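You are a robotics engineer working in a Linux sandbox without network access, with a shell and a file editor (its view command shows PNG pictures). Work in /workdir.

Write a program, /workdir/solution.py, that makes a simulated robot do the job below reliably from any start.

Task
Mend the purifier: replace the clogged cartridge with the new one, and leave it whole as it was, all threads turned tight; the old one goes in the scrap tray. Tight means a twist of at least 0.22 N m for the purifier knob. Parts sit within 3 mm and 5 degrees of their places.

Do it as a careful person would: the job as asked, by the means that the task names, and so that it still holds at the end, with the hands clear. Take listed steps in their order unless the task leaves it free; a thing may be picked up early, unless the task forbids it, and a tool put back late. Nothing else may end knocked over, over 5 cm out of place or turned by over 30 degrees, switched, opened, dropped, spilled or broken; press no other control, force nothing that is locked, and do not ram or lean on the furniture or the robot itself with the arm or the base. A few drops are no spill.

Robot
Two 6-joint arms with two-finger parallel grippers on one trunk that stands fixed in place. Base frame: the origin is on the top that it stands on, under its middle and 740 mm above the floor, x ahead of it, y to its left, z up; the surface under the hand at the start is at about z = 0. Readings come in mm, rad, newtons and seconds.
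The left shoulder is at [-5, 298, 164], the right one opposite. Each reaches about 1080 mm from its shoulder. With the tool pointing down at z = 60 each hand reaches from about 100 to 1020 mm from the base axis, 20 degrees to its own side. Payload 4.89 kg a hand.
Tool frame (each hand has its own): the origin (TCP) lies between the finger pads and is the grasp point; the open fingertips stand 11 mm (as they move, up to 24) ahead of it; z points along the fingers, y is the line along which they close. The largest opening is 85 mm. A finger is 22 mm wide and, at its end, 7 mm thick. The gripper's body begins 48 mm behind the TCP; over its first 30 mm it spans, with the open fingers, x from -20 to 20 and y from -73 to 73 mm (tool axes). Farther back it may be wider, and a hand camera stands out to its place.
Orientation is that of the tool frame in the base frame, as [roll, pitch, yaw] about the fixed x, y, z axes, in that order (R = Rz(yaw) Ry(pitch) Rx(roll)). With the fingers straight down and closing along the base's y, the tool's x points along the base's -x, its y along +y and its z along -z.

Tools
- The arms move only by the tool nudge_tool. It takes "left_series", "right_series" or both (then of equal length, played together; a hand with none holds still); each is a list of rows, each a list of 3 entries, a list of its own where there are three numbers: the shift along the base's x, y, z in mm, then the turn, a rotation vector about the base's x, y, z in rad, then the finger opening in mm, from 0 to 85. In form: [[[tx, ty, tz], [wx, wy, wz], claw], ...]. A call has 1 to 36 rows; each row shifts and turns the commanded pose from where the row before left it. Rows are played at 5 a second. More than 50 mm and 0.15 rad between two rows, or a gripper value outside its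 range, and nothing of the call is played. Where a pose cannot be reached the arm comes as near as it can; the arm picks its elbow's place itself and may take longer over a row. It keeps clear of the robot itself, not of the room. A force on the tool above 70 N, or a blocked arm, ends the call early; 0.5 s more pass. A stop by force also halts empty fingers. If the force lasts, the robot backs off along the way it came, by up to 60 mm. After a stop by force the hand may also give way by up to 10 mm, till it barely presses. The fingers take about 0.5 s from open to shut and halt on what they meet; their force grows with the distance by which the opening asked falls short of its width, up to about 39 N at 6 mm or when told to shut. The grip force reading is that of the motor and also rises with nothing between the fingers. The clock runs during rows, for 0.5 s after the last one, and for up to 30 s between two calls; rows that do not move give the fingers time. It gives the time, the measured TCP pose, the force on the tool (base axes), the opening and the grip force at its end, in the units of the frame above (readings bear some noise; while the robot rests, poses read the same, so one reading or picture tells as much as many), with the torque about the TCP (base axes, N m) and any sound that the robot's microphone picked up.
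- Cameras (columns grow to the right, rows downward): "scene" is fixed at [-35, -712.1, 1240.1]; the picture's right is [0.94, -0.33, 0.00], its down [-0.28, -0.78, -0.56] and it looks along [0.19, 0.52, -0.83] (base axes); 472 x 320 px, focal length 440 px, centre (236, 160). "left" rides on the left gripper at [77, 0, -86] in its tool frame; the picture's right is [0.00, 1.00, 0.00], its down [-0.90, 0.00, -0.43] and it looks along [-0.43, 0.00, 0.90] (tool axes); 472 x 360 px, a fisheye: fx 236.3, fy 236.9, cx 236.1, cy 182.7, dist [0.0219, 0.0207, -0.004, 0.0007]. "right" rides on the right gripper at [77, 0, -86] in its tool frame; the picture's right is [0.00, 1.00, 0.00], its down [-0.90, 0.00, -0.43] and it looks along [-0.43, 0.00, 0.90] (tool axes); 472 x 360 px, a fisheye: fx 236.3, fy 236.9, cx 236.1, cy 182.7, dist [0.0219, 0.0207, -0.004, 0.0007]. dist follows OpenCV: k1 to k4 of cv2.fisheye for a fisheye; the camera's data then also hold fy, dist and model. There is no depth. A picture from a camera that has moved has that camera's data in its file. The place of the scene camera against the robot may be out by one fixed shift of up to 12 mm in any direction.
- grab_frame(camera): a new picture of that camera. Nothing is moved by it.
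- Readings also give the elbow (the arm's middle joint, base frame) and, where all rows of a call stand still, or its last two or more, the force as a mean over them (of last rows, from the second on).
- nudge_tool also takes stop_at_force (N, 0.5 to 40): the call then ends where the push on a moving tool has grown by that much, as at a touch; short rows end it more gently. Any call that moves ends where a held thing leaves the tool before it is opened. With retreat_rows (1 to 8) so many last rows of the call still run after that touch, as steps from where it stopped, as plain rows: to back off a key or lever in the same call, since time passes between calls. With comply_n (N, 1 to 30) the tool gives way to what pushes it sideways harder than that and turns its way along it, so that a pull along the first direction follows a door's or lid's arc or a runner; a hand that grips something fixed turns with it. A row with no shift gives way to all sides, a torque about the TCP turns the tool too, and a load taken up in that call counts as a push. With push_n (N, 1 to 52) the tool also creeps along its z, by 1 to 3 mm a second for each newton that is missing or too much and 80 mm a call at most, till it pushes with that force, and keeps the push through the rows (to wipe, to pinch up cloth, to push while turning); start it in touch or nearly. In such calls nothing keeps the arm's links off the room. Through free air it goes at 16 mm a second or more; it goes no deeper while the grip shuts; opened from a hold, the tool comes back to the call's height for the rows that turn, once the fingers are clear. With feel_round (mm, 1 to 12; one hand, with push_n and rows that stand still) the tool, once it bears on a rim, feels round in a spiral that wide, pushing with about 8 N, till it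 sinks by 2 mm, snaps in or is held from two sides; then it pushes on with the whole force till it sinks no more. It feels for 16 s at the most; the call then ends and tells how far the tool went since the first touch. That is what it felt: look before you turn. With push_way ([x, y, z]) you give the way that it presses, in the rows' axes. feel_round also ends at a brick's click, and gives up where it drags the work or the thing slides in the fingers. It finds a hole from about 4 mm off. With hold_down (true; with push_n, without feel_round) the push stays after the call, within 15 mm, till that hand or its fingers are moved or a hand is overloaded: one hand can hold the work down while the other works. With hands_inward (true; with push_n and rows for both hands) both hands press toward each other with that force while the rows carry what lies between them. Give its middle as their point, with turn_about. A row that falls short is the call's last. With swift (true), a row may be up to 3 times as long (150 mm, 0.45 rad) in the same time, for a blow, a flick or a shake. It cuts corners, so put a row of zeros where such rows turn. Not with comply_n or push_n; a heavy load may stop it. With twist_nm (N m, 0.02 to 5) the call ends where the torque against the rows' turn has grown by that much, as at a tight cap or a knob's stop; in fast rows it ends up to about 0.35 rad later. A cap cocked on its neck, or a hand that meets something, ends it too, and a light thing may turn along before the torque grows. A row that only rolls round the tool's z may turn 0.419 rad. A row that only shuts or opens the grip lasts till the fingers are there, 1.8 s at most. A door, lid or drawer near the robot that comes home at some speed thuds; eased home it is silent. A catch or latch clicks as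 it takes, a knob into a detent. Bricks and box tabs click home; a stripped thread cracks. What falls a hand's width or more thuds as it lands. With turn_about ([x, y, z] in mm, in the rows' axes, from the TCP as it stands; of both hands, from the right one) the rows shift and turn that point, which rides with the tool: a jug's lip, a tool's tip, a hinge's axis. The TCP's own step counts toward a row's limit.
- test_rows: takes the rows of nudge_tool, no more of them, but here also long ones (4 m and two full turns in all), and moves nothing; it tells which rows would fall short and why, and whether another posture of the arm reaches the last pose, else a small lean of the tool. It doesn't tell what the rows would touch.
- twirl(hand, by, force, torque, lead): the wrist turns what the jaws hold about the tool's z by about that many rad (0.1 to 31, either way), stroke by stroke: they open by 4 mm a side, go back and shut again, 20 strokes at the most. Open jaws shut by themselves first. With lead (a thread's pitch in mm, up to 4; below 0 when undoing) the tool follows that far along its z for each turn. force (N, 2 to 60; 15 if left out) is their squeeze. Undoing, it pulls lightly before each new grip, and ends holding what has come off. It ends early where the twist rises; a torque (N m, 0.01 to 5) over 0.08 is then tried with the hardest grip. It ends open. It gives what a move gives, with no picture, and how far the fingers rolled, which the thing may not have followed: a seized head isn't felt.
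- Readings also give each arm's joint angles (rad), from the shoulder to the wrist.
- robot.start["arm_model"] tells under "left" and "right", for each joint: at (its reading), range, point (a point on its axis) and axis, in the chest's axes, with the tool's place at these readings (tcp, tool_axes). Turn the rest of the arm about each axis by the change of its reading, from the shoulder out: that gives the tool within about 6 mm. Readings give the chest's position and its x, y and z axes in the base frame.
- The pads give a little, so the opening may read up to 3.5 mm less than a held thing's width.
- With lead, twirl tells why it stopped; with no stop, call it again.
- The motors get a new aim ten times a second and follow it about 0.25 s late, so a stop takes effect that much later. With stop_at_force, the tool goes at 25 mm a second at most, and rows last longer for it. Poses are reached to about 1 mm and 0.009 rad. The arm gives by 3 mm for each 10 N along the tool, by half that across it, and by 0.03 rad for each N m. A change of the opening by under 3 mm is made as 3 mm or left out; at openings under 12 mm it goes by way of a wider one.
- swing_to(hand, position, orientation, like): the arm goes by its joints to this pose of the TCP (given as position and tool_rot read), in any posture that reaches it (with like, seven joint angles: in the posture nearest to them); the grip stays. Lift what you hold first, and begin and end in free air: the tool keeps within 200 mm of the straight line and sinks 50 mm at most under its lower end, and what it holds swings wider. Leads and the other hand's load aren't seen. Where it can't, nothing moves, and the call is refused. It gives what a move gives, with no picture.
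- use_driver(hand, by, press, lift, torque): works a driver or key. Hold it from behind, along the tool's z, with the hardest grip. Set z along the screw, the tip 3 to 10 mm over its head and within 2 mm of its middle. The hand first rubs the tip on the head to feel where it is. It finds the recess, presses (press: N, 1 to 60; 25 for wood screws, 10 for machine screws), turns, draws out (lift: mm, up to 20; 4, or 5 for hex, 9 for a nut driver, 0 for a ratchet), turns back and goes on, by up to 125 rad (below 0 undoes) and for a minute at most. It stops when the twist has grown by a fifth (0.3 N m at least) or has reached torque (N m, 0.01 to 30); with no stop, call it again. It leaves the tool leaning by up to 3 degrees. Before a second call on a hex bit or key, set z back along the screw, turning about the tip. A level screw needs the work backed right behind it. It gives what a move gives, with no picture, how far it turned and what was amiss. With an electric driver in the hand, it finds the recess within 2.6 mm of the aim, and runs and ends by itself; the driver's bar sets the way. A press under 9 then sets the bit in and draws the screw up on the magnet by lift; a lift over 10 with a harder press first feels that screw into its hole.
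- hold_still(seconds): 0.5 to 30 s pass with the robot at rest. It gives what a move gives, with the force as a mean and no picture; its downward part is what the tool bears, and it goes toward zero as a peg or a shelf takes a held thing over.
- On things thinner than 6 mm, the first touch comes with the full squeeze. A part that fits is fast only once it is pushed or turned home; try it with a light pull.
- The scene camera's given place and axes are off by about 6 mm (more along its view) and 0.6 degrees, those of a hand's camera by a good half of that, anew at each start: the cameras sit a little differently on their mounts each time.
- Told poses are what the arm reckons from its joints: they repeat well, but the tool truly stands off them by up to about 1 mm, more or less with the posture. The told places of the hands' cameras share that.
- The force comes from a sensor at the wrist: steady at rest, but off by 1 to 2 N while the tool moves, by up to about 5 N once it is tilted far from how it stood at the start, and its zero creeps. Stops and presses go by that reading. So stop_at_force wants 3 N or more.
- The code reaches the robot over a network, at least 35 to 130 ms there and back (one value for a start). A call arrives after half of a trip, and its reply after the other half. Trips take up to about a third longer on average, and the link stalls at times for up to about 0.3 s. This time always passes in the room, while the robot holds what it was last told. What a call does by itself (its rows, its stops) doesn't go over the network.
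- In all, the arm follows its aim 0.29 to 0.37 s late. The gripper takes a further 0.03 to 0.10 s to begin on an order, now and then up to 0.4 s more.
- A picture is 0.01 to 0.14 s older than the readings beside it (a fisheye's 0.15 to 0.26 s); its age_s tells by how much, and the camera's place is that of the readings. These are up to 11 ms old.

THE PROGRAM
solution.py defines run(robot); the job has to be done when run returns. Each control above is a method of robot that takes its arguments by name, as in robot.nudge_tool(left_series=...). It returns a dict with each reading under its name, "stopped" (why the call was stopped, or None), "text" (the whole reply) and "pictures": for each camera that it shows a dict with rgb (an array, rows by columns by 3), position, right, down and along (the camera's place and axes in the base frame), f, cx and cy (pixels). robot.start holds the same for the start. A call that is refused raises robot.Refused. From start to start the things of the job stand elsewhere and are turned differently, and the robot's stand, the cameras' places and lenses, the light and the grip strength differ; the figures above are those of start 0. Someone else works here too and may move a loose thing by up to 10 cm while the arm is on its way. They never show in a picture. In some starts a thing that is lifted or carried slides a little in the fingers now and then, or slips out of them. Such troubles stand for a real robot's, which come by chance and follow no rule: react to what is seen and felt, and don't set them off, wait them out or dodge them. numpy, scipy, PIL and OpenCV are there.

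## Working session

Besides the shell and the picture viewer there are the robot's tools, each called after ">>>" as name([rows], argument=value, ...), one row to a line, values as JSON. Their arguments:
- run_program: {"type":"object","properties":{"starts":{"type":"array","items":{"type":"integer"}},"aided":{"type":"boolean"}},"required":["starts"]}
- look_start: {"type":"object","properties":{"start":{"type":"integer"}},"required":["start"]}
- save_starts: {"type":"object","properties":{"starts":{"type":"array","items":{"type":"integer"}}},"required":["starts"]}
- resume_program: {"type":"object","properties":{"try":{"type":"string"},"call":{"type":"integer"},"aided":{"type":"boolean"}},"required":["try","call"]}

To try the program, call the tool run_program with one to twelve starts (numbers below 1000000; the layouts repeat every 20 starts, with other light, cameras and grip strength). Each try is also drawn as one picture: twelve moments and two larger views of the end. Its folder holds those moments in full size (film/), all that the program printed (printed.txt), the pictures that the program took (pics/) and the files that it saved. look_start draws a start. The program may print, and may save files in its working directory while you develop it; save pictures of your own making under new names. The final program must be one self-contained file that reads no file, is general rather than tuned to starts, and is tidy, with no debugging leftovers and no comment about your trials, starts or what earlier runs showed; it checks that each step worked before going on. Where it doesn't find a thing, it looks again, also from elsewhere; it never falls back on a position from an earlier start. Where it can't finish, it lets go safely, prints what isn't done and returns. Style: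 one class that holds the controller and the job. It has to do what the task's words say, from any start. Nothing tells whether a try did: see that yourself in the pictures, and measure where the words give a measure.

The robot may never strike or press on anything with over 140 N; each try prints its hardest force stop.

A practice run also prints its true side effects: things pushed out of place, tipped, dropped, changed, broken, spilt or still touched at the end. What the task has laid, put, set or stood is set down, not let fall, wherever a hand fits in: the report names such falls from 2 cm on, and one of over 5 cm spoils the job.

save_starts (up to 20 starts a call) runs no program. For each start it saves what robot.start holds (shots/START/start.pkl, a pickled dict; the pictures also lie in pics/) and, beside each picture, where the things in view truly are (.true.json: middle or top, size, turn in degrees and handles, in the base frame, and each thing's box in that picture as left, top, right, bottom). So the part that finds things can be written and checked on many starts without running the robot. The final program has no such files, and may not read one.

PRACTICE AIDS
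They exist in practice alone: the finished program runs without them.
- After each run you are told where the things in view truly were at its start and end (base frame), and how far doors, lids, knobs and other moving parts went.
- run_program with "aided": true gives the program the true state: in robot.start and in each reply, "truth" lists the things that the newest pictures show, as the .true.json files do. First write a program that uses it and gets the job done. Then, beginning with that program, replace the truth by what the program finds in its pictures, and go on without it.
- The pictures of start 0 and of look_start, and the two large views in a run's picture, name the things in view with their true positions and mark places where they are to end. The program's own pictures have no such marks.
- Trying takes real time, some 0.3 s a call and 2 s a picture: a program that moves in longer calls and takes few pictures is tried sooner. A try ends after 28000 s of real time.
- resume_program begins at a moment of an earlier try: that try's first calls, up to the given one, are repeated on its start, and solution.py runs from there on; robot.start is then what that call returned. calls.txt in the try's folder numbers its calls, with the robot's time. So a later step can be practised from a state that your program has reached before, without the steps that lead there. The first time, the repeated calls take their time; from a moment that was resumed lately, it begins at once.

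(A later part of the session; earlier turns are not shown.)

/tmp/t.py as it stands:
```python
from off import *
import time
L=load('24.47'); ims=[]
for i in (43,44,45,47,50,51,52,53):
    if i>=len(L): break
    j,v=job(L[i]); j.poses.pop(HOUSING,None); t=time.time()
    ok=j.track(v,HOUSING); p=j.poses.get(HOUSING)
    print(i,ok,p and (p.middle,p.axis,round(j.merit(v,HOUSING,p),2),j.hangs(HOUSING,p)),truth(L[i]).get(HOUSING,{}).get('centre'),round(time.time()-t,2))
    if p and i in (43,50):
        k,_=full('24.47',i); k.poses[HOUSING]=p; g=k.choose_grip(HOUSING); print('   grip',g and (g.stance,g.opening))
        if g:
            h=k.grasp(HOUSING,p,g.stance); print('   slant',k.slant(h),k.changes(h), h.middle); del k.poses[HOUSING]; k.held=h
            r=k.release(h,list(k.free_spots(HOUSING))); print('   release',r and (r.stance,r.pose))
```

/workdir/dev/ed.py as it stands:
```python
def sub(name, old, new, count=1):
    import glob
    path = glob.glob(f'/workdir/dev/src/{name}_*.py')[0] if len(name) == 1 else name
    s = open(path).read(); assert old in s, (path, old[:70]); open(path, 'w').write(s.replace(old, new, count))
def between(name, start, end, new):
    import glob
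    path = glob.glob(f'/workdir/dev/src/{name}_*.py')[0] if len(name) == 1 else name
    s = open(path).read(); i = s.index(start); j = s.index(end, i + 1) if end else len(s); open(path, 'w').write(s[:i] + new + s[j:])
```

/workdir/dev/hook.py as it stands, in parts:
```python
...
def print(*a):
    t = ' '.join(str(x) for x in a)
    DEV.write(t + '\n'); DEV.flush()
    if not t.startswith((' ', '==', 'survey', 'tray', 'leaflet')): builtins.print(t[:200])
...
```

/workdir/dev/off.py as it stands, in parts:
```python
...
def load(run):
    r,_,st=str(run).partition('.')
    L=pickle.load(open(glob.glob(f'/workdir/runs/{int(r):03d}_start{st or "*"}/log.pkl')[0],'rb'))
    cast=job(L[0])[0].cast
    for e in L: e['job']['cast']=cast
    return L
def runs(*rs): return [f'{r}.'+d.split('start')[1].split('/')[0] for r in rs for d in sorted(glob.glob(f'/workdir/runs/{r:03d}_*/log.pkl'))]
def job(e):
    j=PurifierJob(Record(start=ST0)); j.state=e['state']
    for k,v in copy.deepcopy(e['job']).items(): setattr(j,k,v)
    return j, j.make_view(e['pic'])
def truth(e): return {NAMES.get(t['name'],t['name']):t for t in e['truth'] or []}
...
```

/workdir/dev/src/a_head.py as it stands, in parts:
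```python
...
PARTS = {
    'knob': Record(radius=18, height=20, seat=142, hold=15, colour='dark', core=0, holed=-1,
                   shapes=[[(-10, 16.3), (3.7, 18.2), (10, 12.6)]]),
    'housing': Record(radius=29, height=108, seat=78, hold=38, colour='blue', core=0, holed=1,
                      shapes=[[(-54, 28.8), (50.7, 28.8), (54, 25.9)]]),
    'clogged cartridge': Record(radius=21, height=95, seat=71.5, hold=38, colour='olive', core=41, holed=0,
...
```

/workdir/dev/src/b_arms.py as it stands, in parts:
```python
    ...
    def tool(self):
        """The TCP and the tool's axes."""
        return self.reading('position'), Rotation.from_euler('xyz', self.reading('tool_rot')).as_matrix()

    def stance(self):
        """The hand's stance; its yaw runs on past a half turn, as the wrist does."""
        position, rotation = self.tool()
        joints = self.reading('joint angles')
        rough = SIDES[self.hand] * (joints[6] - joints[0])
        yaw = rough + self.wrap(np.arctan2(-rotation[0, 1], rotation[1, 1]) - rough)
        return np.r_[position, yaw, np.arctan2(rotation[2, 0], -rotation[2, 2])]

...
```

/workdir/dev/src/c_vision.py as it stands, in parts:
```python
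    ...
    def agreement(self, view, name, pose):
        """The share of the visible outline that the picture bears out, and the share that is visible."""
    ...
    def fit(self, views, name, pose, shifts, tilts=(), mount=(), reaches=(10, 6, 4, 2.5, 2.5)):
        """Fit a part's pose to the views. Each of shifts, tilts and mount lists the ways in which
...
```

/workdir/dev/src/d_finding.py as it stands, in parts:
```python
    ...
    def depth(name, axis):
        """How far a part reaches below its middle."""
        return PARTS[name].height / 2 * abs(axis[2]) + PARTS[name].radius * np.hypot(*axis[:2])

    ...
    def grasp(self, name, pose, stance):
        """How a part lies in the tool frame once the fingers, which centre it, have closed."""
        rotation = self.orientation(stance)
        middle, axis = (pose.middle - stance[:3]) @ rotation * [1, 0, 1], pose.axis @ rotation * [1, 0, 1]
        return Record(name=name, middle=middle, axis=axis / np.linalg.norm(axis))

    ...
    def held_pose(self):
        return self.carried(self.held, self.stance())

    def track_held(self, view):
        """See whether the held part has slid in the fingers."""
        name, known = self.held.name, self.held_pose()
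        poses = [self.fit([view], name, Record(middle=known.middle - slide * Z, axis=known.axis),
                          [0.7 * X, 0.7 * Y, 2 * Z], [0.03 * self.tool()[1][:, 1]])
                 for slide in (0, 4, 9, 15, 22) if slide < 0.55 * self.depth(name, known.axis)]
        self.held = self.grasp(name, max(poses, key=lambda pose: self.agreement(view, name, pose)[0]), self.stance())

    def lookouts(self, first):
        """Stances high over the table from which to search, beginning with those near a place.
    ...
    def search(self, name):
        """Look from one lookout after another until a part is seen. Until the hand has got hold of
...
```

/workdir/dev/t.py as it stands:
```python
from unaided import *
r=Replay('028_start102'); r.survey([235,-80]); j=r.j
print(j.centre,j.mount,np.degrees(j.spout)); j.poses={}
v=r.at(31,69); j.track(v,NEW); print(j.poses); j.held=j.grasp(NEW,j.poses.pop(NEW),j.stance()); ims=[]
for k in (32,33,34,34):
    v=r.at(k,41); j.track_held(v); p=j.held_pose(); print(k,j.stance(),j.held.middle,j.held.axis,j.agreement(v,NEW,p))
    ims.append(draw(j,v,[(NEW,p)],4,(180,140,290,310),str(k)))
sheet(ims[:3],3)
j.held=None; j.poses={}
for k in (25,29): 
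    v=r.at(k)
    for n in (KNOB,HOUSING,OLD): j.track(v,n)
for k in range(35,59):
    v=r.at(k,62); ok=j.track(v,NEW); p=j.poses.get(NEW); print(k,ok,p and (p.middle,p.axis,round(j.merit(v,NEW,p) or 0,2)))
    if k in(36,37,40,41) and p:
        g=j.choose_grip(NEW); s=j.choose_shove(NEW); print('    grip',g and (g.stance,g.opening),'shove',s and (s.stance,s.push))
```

View /tmp/m.png

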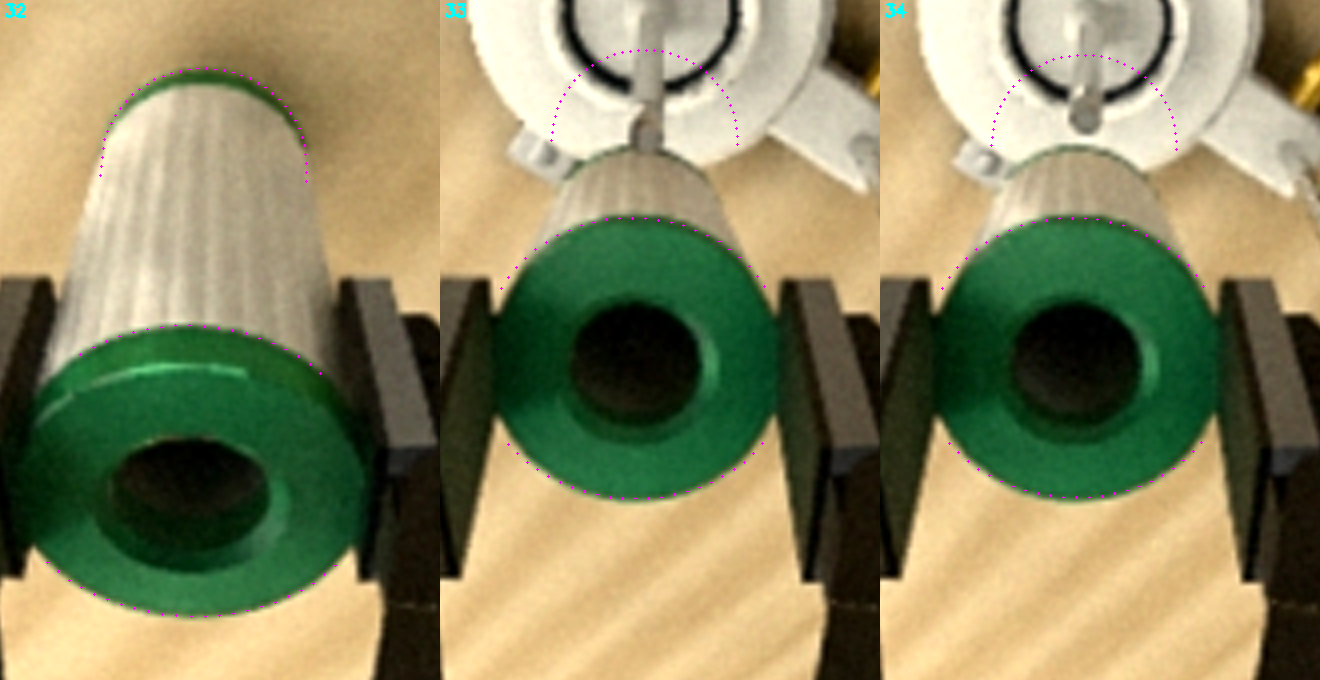

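```bash
cd /workdir && python3 - <<'E'
import glob,re
import numpy as np
for f in sorted(glob.glob('runs/02[1467]_*/dev.txt')+glob.glob('runs/01[5-9]_*/dev.txt')+glob.glob('runs/020_*/dev.txt')):
    prev=None; look=None
    for l in open(f):
        m=re.search(r'look (\d+) t',l)
        if m: look=m.group(1)
        if l.startswith('   grip'): prev=None
        m=re.search(r'HELD \[(.*?)\] (.*?) \[.*ax \[(.*?)\] agr (\S+)/.*err \[(.*?)\] tilt (\d+) true in hand \[(.*?)\]',l)
        if m:
            t=np.array(m.group(7).split(),float); e=np.array(m.group(5).split(),float)
            if prev is not None and np.linalg.norm(t-prev)>3.5 or np.linalg.norm(e)>5: print(f[5:-8],look,m.group(2)[:7],'true',prev,'->',t,'tilt',m.group(6),'ax',m.group(3),'agr',m.group(4),'err',e)
            prev=t
E
```

```text
016_start0 36 new car true [12.6 -0.5 27.6] -> [11.5 -0.4 27.7] tilt 173 ax   0   0 100 agr 0.68 err [-1.   5.4  0.8]
016_start4 16 housing true [-0.8  0.4 38. ] -> [-1.1  0.3 44.7] tilt 0 ax   0   0 100 agr 0.66 err [-0.8  0.6 -0.3]
017_start13 11 knob true [ 0.1 -0.2 19. ] -> [-0.3 -0.4 14.3] tilt 0 ax   1  -1 100 agr 0.82 err [ 0.9 -0.8  0.2]
017_start17 38 housing true [-14.5   0.2  23.1] -> [-14.4  -0.5  23.8] tilt 87 ax 95 32 -5 agr 0.39 err [ 1.1  0.9 -4.9]
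017_start3 11 knob true [-0.1 -0.  15.4] -> [-0.2 -0.9 11.5] tilt 1 ax  -1   1 100 agr 0.70 err [ 1.4 -0.6  0. ]
020_start20 23 clogged true None -> [-7.   0.  31.5] tilt 0 ax -11  28  96 agr 0.74 err [  4.5 -11.3   3.6]
020_start20 24 clogged true [-7.   0.  31.5] -> [-6.6 -0.6 31.7] tilt 17 ax   0   0 100 agr 0.70 err [  7.2 -10.9  -0.4]
020_start22 74 knob true None -> [ 2.1  0.1 13.2] tilt 88 ax  90 -42  -8 agr 0.53 err [ -3.1   1.3 -17.5]
020_start22 75 knob true [ 2.1  0.1 13.2] -> [ 2.7 -0.6 13. ] tilt 6 ax   0   0 100 agr 0.58 err [18.  -2.9 -1.9]
020_start29 29 clogged true [ 7.3 -0.2 36.7] -> [ 6.6 -0.2 40.8] tilt 3 ax  -1  -2 100 agr 0.69 err [1.  1.2 0.8]
021_start38 64 knob true None -> [ 2.4  0.6 13. ] tilt 88 ax  91 -40  -4 agr 0.31 err [-1.7  0.1 -8. ]
021_start38 65 knob true [ 2.4  0.6 13. ] -> [ 3.4  0.4 12.9] tilt 4 ax  -2  -5 100 agr 0.19 err [-3.6 -8.2 -1.9]
024_start46 40 knob true None -> [ 3.9 -0.8  7.6] tilt 139 ax    3   -7 -100 agr -0.15 err [ 2.9 -4.  -5.9]
024_start46 41 knob true [ 3.9 -0.8  7.6] -> [ 2.9 -1.   8. ] tilt 121 ax -46  89  -9 agr -0.11 err [-1.6  5.3 -2.9]
024_start53 19 housing true [ 1.   0.3 38.9] -> [ 0.7 -0.7 45.2] tilt 1 ax  -1   1 100 agr 0.87 err [0.9 0.1 1. ]
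024_start59 54 knob true None -> [ 2.2  0.1 20.6] tilt 180 ax    5    1 -100 agr 0.64 err [5.6 0.9 0.3]
024_start59 55 knob true [ 2.2  0.1 20.6] -> [ 2.   0.4 20. ] tilt 93 ax 99 14  2 agr 0.77 err [1.7 0.6 4.8]
026_start43 14 knob true [ 0.  -0.1 16.1] -> [ 0.6  0.1 11.9] tilt 1 ax   0   0 100 agr 0.80 err [ 0.8 -1.6 -0.2]
026_start43 55 housing true [ 0.4 -0.6 37.3] -> [ 1.1 -0.6 42. ] tilt 1 ax   2  -3 100 agr 0.67 err [ 0.8 -0.2 -0.7]
026_start43 86 knob true None -> [ 2.5 -0.6 12.4] tilt 88 ax  88 -48  -4 agr 0.43 err [ -1.2   1.3 -10. ]
026_start43 87 knob true [ 2.5 -0.6 12.4] -> [ 1.8 -0.  12.3] tilt 4 ax  -3   1 100 agr 0.68 err [-9.6  1.9 -1.4]
026_start49 55 knob true None -> [ 2.4  0.2 13.4] tilt 88 ax   -3 -100   -9 agr 0.37 err [-0.2  1.5 -8.7]
026_start49 56 knob true [ 2.4  0.2 13.4] -> [ 2.4 -0.5 13.7] tilt 7 ax   0   1 100 agr 0.66 err [ 2.4 -9.  -1. ]
026_start60 36 housing true [ 1.   0.5 37.9] -> [ 0.1  0.1 44.6] tilt 0 ax   0   0 100 agr 0.84 err [ 0.3 -0.4 -0.8]
026_start66 48 knob true [ 1.8 -0.4 12.9] -> [ 2.5  0.3 12.4] tilt 6 ax   0  -2 100 agr 0.39 err [-0.6 -6.  -0.7]
027_start67 19 housing true [-1.2 -0.1 39.1] -> [-1.8  0.4 44.4] tilt 1 ax  -1   1 100 agr 0.57 err [-0.6  0.9  0.2]
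027_start67 48 new car true [-1.8  0.4 38. ] -> [-2.   0.2 41.9] tilt 0 ax   0   0 100 agr 0.64 err [-1.5  1.9  0.9]
```

```bash
cd /workdir/dev && cat > evalheld.py <<'E'
from off import *
from multiprocessing import Pool
import time
def one(r):
    out=[]
    for i,e in enumerate(load(r)):
        h=e['job']['held']
        if not h or h.name not in truth(e): continue
        j,v=job(e); t=truth(e)[h.name]; t0=time.process_time(); j.track_held(v); p=j.held_pose()
        out.append((r,i,h.name,np.linalg.norm(p.middle-t['centre']),abs(np.degrees(np.arccos(abs(p.axis[2])))-min(t['tilt'],180-t['tilt'])),time.process_time()-t0,t['tilt']))
    return out
if __name__=='__main__':
    R=sum(Pool(2).map(one,runs(*eval(sys.argv[1])),1),[])
    for n in PARTS:
        x=np.array([r[3:6] for r in R if r[2]==n]); print(n,len(x),'pos',np.percentile(x[:,0],[50,90,99,100]),'tilt',np.percentile(x[:,1],[50,90,99,100]),'s',x[:,2].mean().round(2))
    print([(r[0],r[1],r[2][:4],round(r[3]),round(r[4]),r[6]) for r in R if r[3]>6 or r[4]>7])
E
time python3 evalheld.py '[24,26,27]'
python3 - <<'E'
from ed import *
between('d','    def track_held(self','    def lookouts(self','''    def track_held(self, view):
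        """See whether the held part has slid or swung in the fingers; the smaller change is the likelier."""
        name, known, (pivot, rotation) = self.held.name, self.held_pose(), self.tool()
        options = []
        for slide, swing in product((0, 4, 9, 15, 22), (0, -0.17, 0.17, -0.35, 0.35, -0.55, 0.55)):
            if slide < 0.55 * self.depth(name, known.axis):
                turn = self.turn(swing * rotation[:, 1])
                guess = Record(middle=pivot + turn @ (known.middle - pivot - slide * Z), axis=turn @ known.axis)
                pose = self.fit([view], name, guess, [0.7 * X, 0.7 * Y, 2 * Z], [0.03 * rotation[:, 1]])
                change = 0.006 * np.linalg.norm(pose.middle - known.middle) + 0.3 * np.linalg.norm(pose.axis - known.axis)
                options.append((self.agreement(view, name, pose)[0] - change, pose))
        self.held = self.grasp(name, max(options, key=lambda option: option[0])[1], self.stance())

''')
E
time python3 evalheld.py '[24,26,27]'; python3 t.py | sed -n 3,6p
```

```text
knob 204 pos [ 1.42  2.81  9.31 10.16] tilt [ 0.64  2.34  7.72 36.76] s 0.01
housing 147 pos [0.93 1.68 2.76 4.87] tilt [0.38 0.96 2.12 2.76] s 0.03
clogged cartridge 89 pos [1.82 3.3  3.65 3.97] tilt [0.9  2.71 4.82 4.97] s 0.04
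new cartridge 100 pos [2.06 2.98 3.55 3.82] tilt [0.84 1.44 2.96 3.06] s 0.04
[('24.46', 40, 'knob', 8, 37, 139), ('24.46', 41, 'knob', 6, 26, 121), ('26.43', 86, 'knob', 10, 0, 88), ('26.43', 87, 'knob', 10, 2, 4), ('26.49', 55, 'knob', 9, 3, 88), ('26.49', 56, 'knob', 9, 6, 7), ('26.66', 48, 'knob', 6, 5, 6), ('26.68', 45, 'knob', 2, 8, 1), ('26.68', 46, 'knob', 3, 8, 9)]
knob 204 pos [ 1.69  3.53  9.27 11.26] tilt [ 0.77  9.09 10.42 17.81] s 0.09
housing 147 pos [0.93 1.58 2.76 4.87] tilt [0.35 0.92 1.94 2.76] s 0.2
clogged cartridge 89 pos [1.46 3.02 3.38 3.46] tilt [0.81 1.44 4.76 4.78] s 0.24
new cartridge 100 pos [2.01 3.1  3.85 4.29] tilt [0.85 1.6  2.98 3.61] s 0.26
[('24.40', 13, 'knob', 4, 10, 1), ('24.40', 65, 'knob', 2, 10, 0), ('24.43', 54, 'knob', 2, 7, 172), ('24.46', 13, 'knob', 3, 10, 2), ('24.46', 40, 'knob', 11, 7, 139), ('24.46', 41, 'knob', 5, 18, 121), ('24.59', 65, 'knob', 3, 10, 0), ('26.43', 13, 'knob', 3, 8, 2), ('26.43', 81, 'knob', 3, 8, 88), ('26.43', 86, 'knob', 8, 9, 88), ('26.43', 87, 'knob', 10, 2, 4), ('26.43', 92, 'knob', 2, 10, 0), ('26.43', 94, 'knob', 3, 9, 1), ('26.49', 55, 'knob', 6, 1, 88), ('26.49', 56, 'knob', 9, 6, 7), ('26.49', 61, 'knob', 3, 10, 0), ('26.60', 13, 'knob', 2, 10, 1), ('26.61', 160, 'knob', 2, 10, 0), ('26.65', 13, 'knob', 3, 10, 0), ('26.66', 13, 'knob', 3, 10, 1), ('26.66', 48, 'knob', 6, 5, 6), ('26.66', 53, 'knob', 3, 10, 0), ('26.68', 45, 'knob', 2, 8, 1), ('26.68', 46, 'knob', 3, 8, 9), ('26.68', 52, 'knob', 2, 10, 0), ('27.72', 13, 'knob', 4, 10, 1), ('27.75', 40, 'knob', 2, 10, 0), ('27.76', 40, 'knob', 4, 10, 0), ('27.77', 13, 'knob', 3, 10, 1), ('27.79', 13, 'knob', 4, 9, 1), ('27.79', 40, 'knob', 5, 18, 1), ('27.79', 41, 'knob', 3, 10, 0)]
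32 [ 241.16 -211.09  110.74   -0.98    0.01] [-0.99 -0.   36.67] [ 0.02  0.   -1.  ] (np.float32(0.7955006), np.float64(0.5625))
33 [233.52 -79.38 237.12  -0.98   0.02] [-22.95  -0.    59.87] [ 0.46  0.   -0.89] (np.float32(0.91874444), np.float64(0.4861111111111111))
34 [235.33 -81.52 257.96  -0.98   0.08] [-23.87   0.    60.81] [ 0.46  0.   -0.89] (np.float32(0.9470617), np.float64(0.4791666666666667))
34 [235.33 -81.52 257.96  -0.98   0.08] [-24.04   0.    61.02] [ 0.46  0.   -0.89] (np.float32(0.9491961), np.float64(0.4791666666666667))
real	0m10.105s
user	0m18.592s
sys	0m0.670s

real	0m51.726s
user	1m39.724s
sys	0m0.653s
```

```bash
cd /workdir && wc -l dev/src/* && cat dev/build.sh && cat dev/src/a_head* dev/src/b_arms*
```

```text
   86 dev/src/a_head.py
  173 dev/src/b_arms.py
  209 dev/src/c_vision.py
  237 dev/src/d_finding.py
  145 dev/src/e_maps.py
  270 dev/src/f_handling.py
  199 dev/src/g_job.py
    4 dev/src/y_run.py
 1323 total
#!/bin/bash
# usage: build.sh [dev [extra.py]]
cd /workdir
cat dev/src/[a-y]_*.py > solution.py
if [ "$1" = dev ]; then cat dev/hook.py >> solution.py; [ -n "$2" ] && cat "$2" >> solution.py; fi
python3 -m py_compile solution.py && rm -rf __pycache__ && wc -l solution.py
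"""Replace the cartridge of a counter-top water purifier.

One hand undoes the knob, sets knob and housing aside, takes the clogged cartridge to the scrap
tray, fits the new one and closes the purifier again, while the other arm waits out of the way.
Everything is found with the hand camera, by fitting the outlines of the known shapes. A part that
slips from the fingers is looked for, stood up and taken again.

Lengths are in mm and angles in rad. A stance of the hand is [x, y, z, yaw, pitch]; the pose of a
part is its middle and the axis toward its top.
"""
import re
from contextlib import suppress
from itertools import islice, product
from types import SimpleNamespace as Record

import cv2
import numpy as np
from scipy.spatial.transform import Rotation

X, Y, Z = np.eye(3)
RISE = np.array([0.0, 0.0, 1.0, 0.0, 0.0])
STILL = [0.0, 0.0, 0.0]
SIDES = {'left': 1, 'right': -1}

# The loose parts. A shape is a stack of circles (height over the part's middle, radius) in the
# part's colour, and core is the half length of what lies between two shapes; seat is the height of
# the part's middle in the purifier; hold is where the TCP takes it, over its middle; holed is the end
# (1 top, -1 bottom) that has a small hole in it, or 0 where both ends are alike.
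CAPS = [[(41, 20.2), (47.5, 20.7)], [(-47.5, 20.7), (-41, 20.2)]]
PARTS = {
    'knob': Record(radius=18, height=20, seat=142, hold=15, colour='dark', core=0, holed=-1,
                   shapes=[[(-10, 16.3), (3.7, 18.2), (10, 12.6)]]),
    'housing': Record(radius=29, height=108, seat=78, hold=38, colour='blue', core=0, holed=1,
                      shapes=[[(-54, 28.8), (50.7, 28.8), (54, 25.9)]]),
    'clogged cartridge': Record(radius=21, height=95, seat=71.5, hold=38, colour='olive', core=41, holed=0,
                                shapes=CAPS),
    'new cartridge': Record(radius=21, height=95, seat=71.5, hold=38, colour='green', core=41, holed=0,
                            shapes=CAPS),
}
KNOB, HOUSING, OLD, NEW = PARTS

ROD_TOP = 141
SNAG = 108  # the height of the housing's open end when it hangs on the rod
LEAD = 1.25  # the pitch of the knob's thread
TWIST = 0.38  # N m, with a good margin over the 0.22 that counts as tight
FOOT = Record(radius=63, top=24)
TRAY = Record(half=np.array([75, 65]), rim=30, floor=4)
LEAFLET = Record(half=210, depth=193, height=265)

PITCHES = (0, -0.3, 0.3, -0.55, 0.55, -0.8, 0.8)
RISKS = {14: 0, 8: 4, 3: 15, 0: 25}  # what a grip costs with so much room round the hand
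FARTHEST = 660  # how far ahead the arm may go
WOOD = np.array([200.0, 170.0, 120.0])
STRIP = np.array(list(product(range(100, 360, 10), range(-400, 400, 10), [0])))  # mostly bare table

# Upright columns (x, y, radius, top) round what is in the way. The purifier's are given from its
# axis, with x toward the spout: foot, collar, rod, lugs, valve block and spout.
PURIFIER = ([(0, 0, FOOT.radius, FOOT.top), (0, 0, 37, 35), (0, 0, 4, ROD_TOP), (0, 72, 11, 8), (0, -72, 11, 8),
             (70, 0, 14, 28), (88, 0, 14, 28), (82, 25, 10, 22)]
            + [(92 + 1.5 * i, -7.5 * i, 6, 153) for i in range(11)])
MAST = [(-10, 0, 60, 90), (-25, 0, 30, 900), (35, 15, 34, 118), (35, -15, 34, 118)]

# The underside of a ball as thick as the arm.
BOWL = np.array([(x, y, -np.sqrt(55 ** 2 - x ** 2 - y ** 2))
                 for x, y in product(range(-48, 49, 12), repeat=2) if np.hypot(x, y) < 55])

# The cells of the table's maps.
CELL = 4.0
GRID = np.stack(np.meshgrid(np.arange(-300, 1000, CELL), np.arange(-800, 800, CELL), indexing='ij'), axis=-1)


class PurifierJob:
    def __init__(self, robot):
        self.robot = robot
        self.state = robot.start
        self.hand = 'left'
        self.claw = 85.0
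        chest, axes = np.array(self.state['chest position']), np.array(self.state['chest axes'])
        self.bases = {hand: (chest + self.state['arm_model'][hand]['point'][0] @ axes)[:2] for hand in SIDES}
        self.wall = self.bases['left'][1] + 85
        self.mount, self.cast, self.exposure = np.zeros(6), None, 1.0
        self.table = np.zeros(GRID.shape[:2], bool)
        self.centre = self.spout = self.tray = self.leaflet = self.held = self.round = None
        self.poses, self.last_places = {}, {}
        self.shunned = []

    # ------------------------------------------------------------------ geometry

    @staticmethod
    def turn(vector):
        return cv2.Rodrigues(np.asarray(vector, float))[0]

    @staticmethod
    def wrap(angle):
        return (angle + np.pi) % (2 * np.pi) - np.pi

    @staticmethod
    def level(angle):
        return np.array([np.cos(angle), np.sin(angle), 0.0])

    @staticmethod
    def apart(first, second):
        """The distance between two places, seen from above."""
        return np.linalg.norm(first[..., :2] - second[..., :2], axis=-1)

    @staticmethod
    def ring(axis, count):
        """Unit vectors evenly round an axis."""
        first = np.cross(axis, Y if abs(axis[1]) < 0.8 else X)
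        first /= np.linalg.norm(first)
        angles = np.arange(count)[:, None] * 2 * np.pi / count
        return np.cos(angles) * first + np.sin(angles) * np.cross(axis, first)

    def orientation(self, stance):
        return self.turn(stance[3] * Z) @ self.turn(stance[4] * Y) @ np.diag([-1.0, 1.0, -1.0])

    def heading(self, wrist):
        """The direction of the arm's plane when the wrist is over this place."""
        x, y = wrist[:2] - self.bases[self.hand]
        return np.arctan2(y, x) + SIDES[self.hand] * np.arcsin(134 / max(np.hypot(x, y), 134))

    def posture(self, stance):
        """Points along the left arm in a stance, from the wrist to the elbow, and whether the arm can take it."""
        base, forward = self.bases['left'], self.orientation(stance)[:, 2]
        wrist = stance[:3] - 242 * forward
        heading = self.heading(wrist)
        ahead, across = self.level(heading), self.level(heading + np.pi / 2)
        link = np.cross(forward, across)
        bend = wrist - 100 * link / np.linalg.norm(link)
        out, up = (bend[:2] - base) @ ahead[:2], bend[2] - 164
        span = np.clip(np.hypot(out, up), 205, 805)
        lift = np.arctan2(up, out) + np.arccos((425 ** 2 + span ** 2 - 392 ** 2) / (2 * 425 * span))
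        elbow = np.r_[base, 164] + 425 * (np.cos(lift) * ahead + np.sin(lift) * Z)
        arm = np.vstack([wrist, bend, bend + 64 * across, np.linspace(bend + 127 * across, elbow, 9)])
        in_range = out > 20 and 205 < span < 805 and abs(stance[3] - heading) < 2.85 - abs(stance[4]) / 2
        off_walls = arm[:, 1].max() < self.wall and arm[:, 0].max() < FARTHEST
        shoulder_free = all((pose.middle[:2] - base) @ ahead[:2] > 95 for pose in self.poses.values()
                            if pose.middle[2] > 40 and self.apart(pose.middle, base) < 250)
        return np.vstack([arm, bend + 175 * across]), in_range and off_walls and shoulder_free

    @staticmethod
    def hand_boxes(opening):
        """The gripper as boxes in the tool frame (low and high corner); body and camera come last."""
        half = opening / 2
        tip = np.sqrt(57 ** 2 - (half - 5) ** 2) - 32
        finger = [((-11, half, tip - 20), (11, half + 8, tip)),
                  ((-11, half, tip - 40), (11, half + 14, tip - 20)),
                  ((-18, half - 2, tip - 62), (18, half + 24, tip - 38)),
                  ((-19, min(half, 22), -64), (19, half + 31, min(tip - 52, -44)))]
        mirrored = [((low[0], -high[1], low[2]), (high[0], -low[1], high[2])) for low, high in finger]
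        span = 63 + 0.12 * opening
        return finger + mirrored + [((-20, -span, -78), (20, span, -62)),
                                    ((-40, -48, -190), (40, 48, -72)), ((40, -16, -120), (98, 16, -83))]

    @staticmethod
    def box_points(box, spacing):
        sides = [np.linspace(low, high, int((high - low) / spacing) + 2) for low, high in zip(*box)]
        points = np.stack(np.meshgrid(*sides), axis=-1).reshape(-1, 3)
        return points[np.sum((points == box[0]) | (points == box[1]), axis=1) >= 1]

    # ------------------------------------------------------------------ moving the arm

    def reading(self, name):
        return np.array(self.state[f'{self.hand}_{name}'], float)

    def tool(self):
        """The TCP and the tool's axes."""
        return self.reading('position'), Rotation.from_euler('xyz', self.reading('tool_rot')).as_matrix()

    def stance(self):
        """The hand's stance; its yaw runs on past a half turn, as the wrist does."""
        position, rotation = self.tool()
        joints = self.reading('joint angles')
        rough = SIDES[self.hand] * (joints[6] - joints[0])
        yaw = rough + self.wrap(np.arctan2(-rotation[0, 1], rotation[1, 1]) - rough)
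        return np.r_[position, yaw, np.arctan2(rotation[2, 0], -rotation[2, 2])]

    def moves(self, stances):
        """The shifts and turns that lead from where the tool is through these stances."""
        position, rotation = self.tool()
        for stance in stances:
            aim = self.orientation(stance)
            yield stance[:3] - position, Rotation.from_matrix(aim @ rotation.T).as_rotvec()
            position, rotation = stance[:3], aim

    def series(self, moves):
        rows = [[list(map(float, shift)), list(map(float, turn)), float(self.claw)] for shift, turn in moves]
        return {f'{self.hand}_series': rows}

    def shortfalls(self, stances):
        """Ask the robot which of these stances, counted from 1, it could not take, as for its own body."""
        text = self.robot.test_rows(**self.series(self.moves(stances)))['text']
        return [int(row) for row in re.findall(r'\d+', text.partition('(')[0])]

    def can_reach(self, stance):
        """Whether the arm could come down into a stance, with some play."""
        way = np.linspace(self.stance(), stance, 5)
        way[:, 2] = stance[2] + 150
        near = [stance + [0, 0, height, swing, 0] for height in (70, -8) for swing in (-0.15, 0.15)]
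        return max(self.shortfalls([*way, *near]), default=0) <= len(way)

    def play(self, moves, **options):
        """Play rows of (shift, turn) and tell why they were stopped, if they were."""
        self.state = self.robot.nudge_tool(**self.series(moves), **options)
        stop, elbow = self.state['stopped'] or '', self.reading('elbow')[1]
        if 'blocked' in stop and elbow > self.wall - 30:
            self.wall = min(self.wall, elbow - 20)
        if self.held and ('left the tool' in stop or self.reading('grip_width') < 14):
            name, pose, self.held = self.held.name, self.held_pose(), None
            self.last_places[name] = pose.middle - 50 * pose.axis
            raise RuntimeError(f'the {name} slipped from the fingers')
        return stop

    def pause(self, rows, **options):
        return self.play([(STILL, STILL)] * rows, **options)

    def grip(self, opening):
        self.claw = min(opening, 85.0)
        self.pause(3)

    def follow(self, stances, step, touch=None):
        """Move through these stances, step mm a row. With touch (N), tell whether the hand met something."""
        path = [self.stance()]
        for goal in stances:
            change = goal - path[-1]
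            count = int(max(np.linalg.norm(change[:3]) / step, np.linalg.norm(change[3:]) / 0.12)) + 1
            path.extend(np.linspace(path[-1], goal, count + 1)[1:])
        for first in range(1, len(path), 36):
            leg = path[first:first + 36]
            stop = self.play(self.moves(leg), **({'stop_at_force': touch} if touch else {}))
            if stop and touch:
                return True
            if stop or np.linalg.norm((self.stance() - leg[-1]) * [1, 1, 1, 80, 80]) > 8:
                raise RuntimeError(f'the arm did not get where it was sent ({stop or "it fell short"})')
        return False

    def settle(self, stance):
        """Make the last small step to a stance, until the readings agree with it."""
        for _ in range(3):
            if np.linalg.norm((self.stance() - stance) * [1, 1, 0.3, 20, 100]) > 0.6:
                self.follow([stance], 10)

    def fold_away(self, hand):
        """Draw an arm up and in, with its shoulder turned back from the table."""
        working, self.hand = self.hand, hand
        start, side = self.stance(), SIDES[hand]
        heading = self.heading(start)
        out = (start[:2] - self.bases[hand]) @ self.level(heading)[:2]
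        legs = np.vstack([np.linspace([heading, out, start[2] + 30], [heading, 260, 620], 4),
                          np.linspace([heading, 260, 620], [-0.8 * side, 200, 700], 6)[1:]])
        stances = []
        for angle, out, height in legs:
            offset = out * self.level(angle) + 134 * self.level(angle - side * np.pi / 2)
            stances.append(np.r_[self.bases[hand] + offset[:2], height, angle, 0])
        try:
            self.follow(stances, 40)
        finally:
            self.hand = working
```

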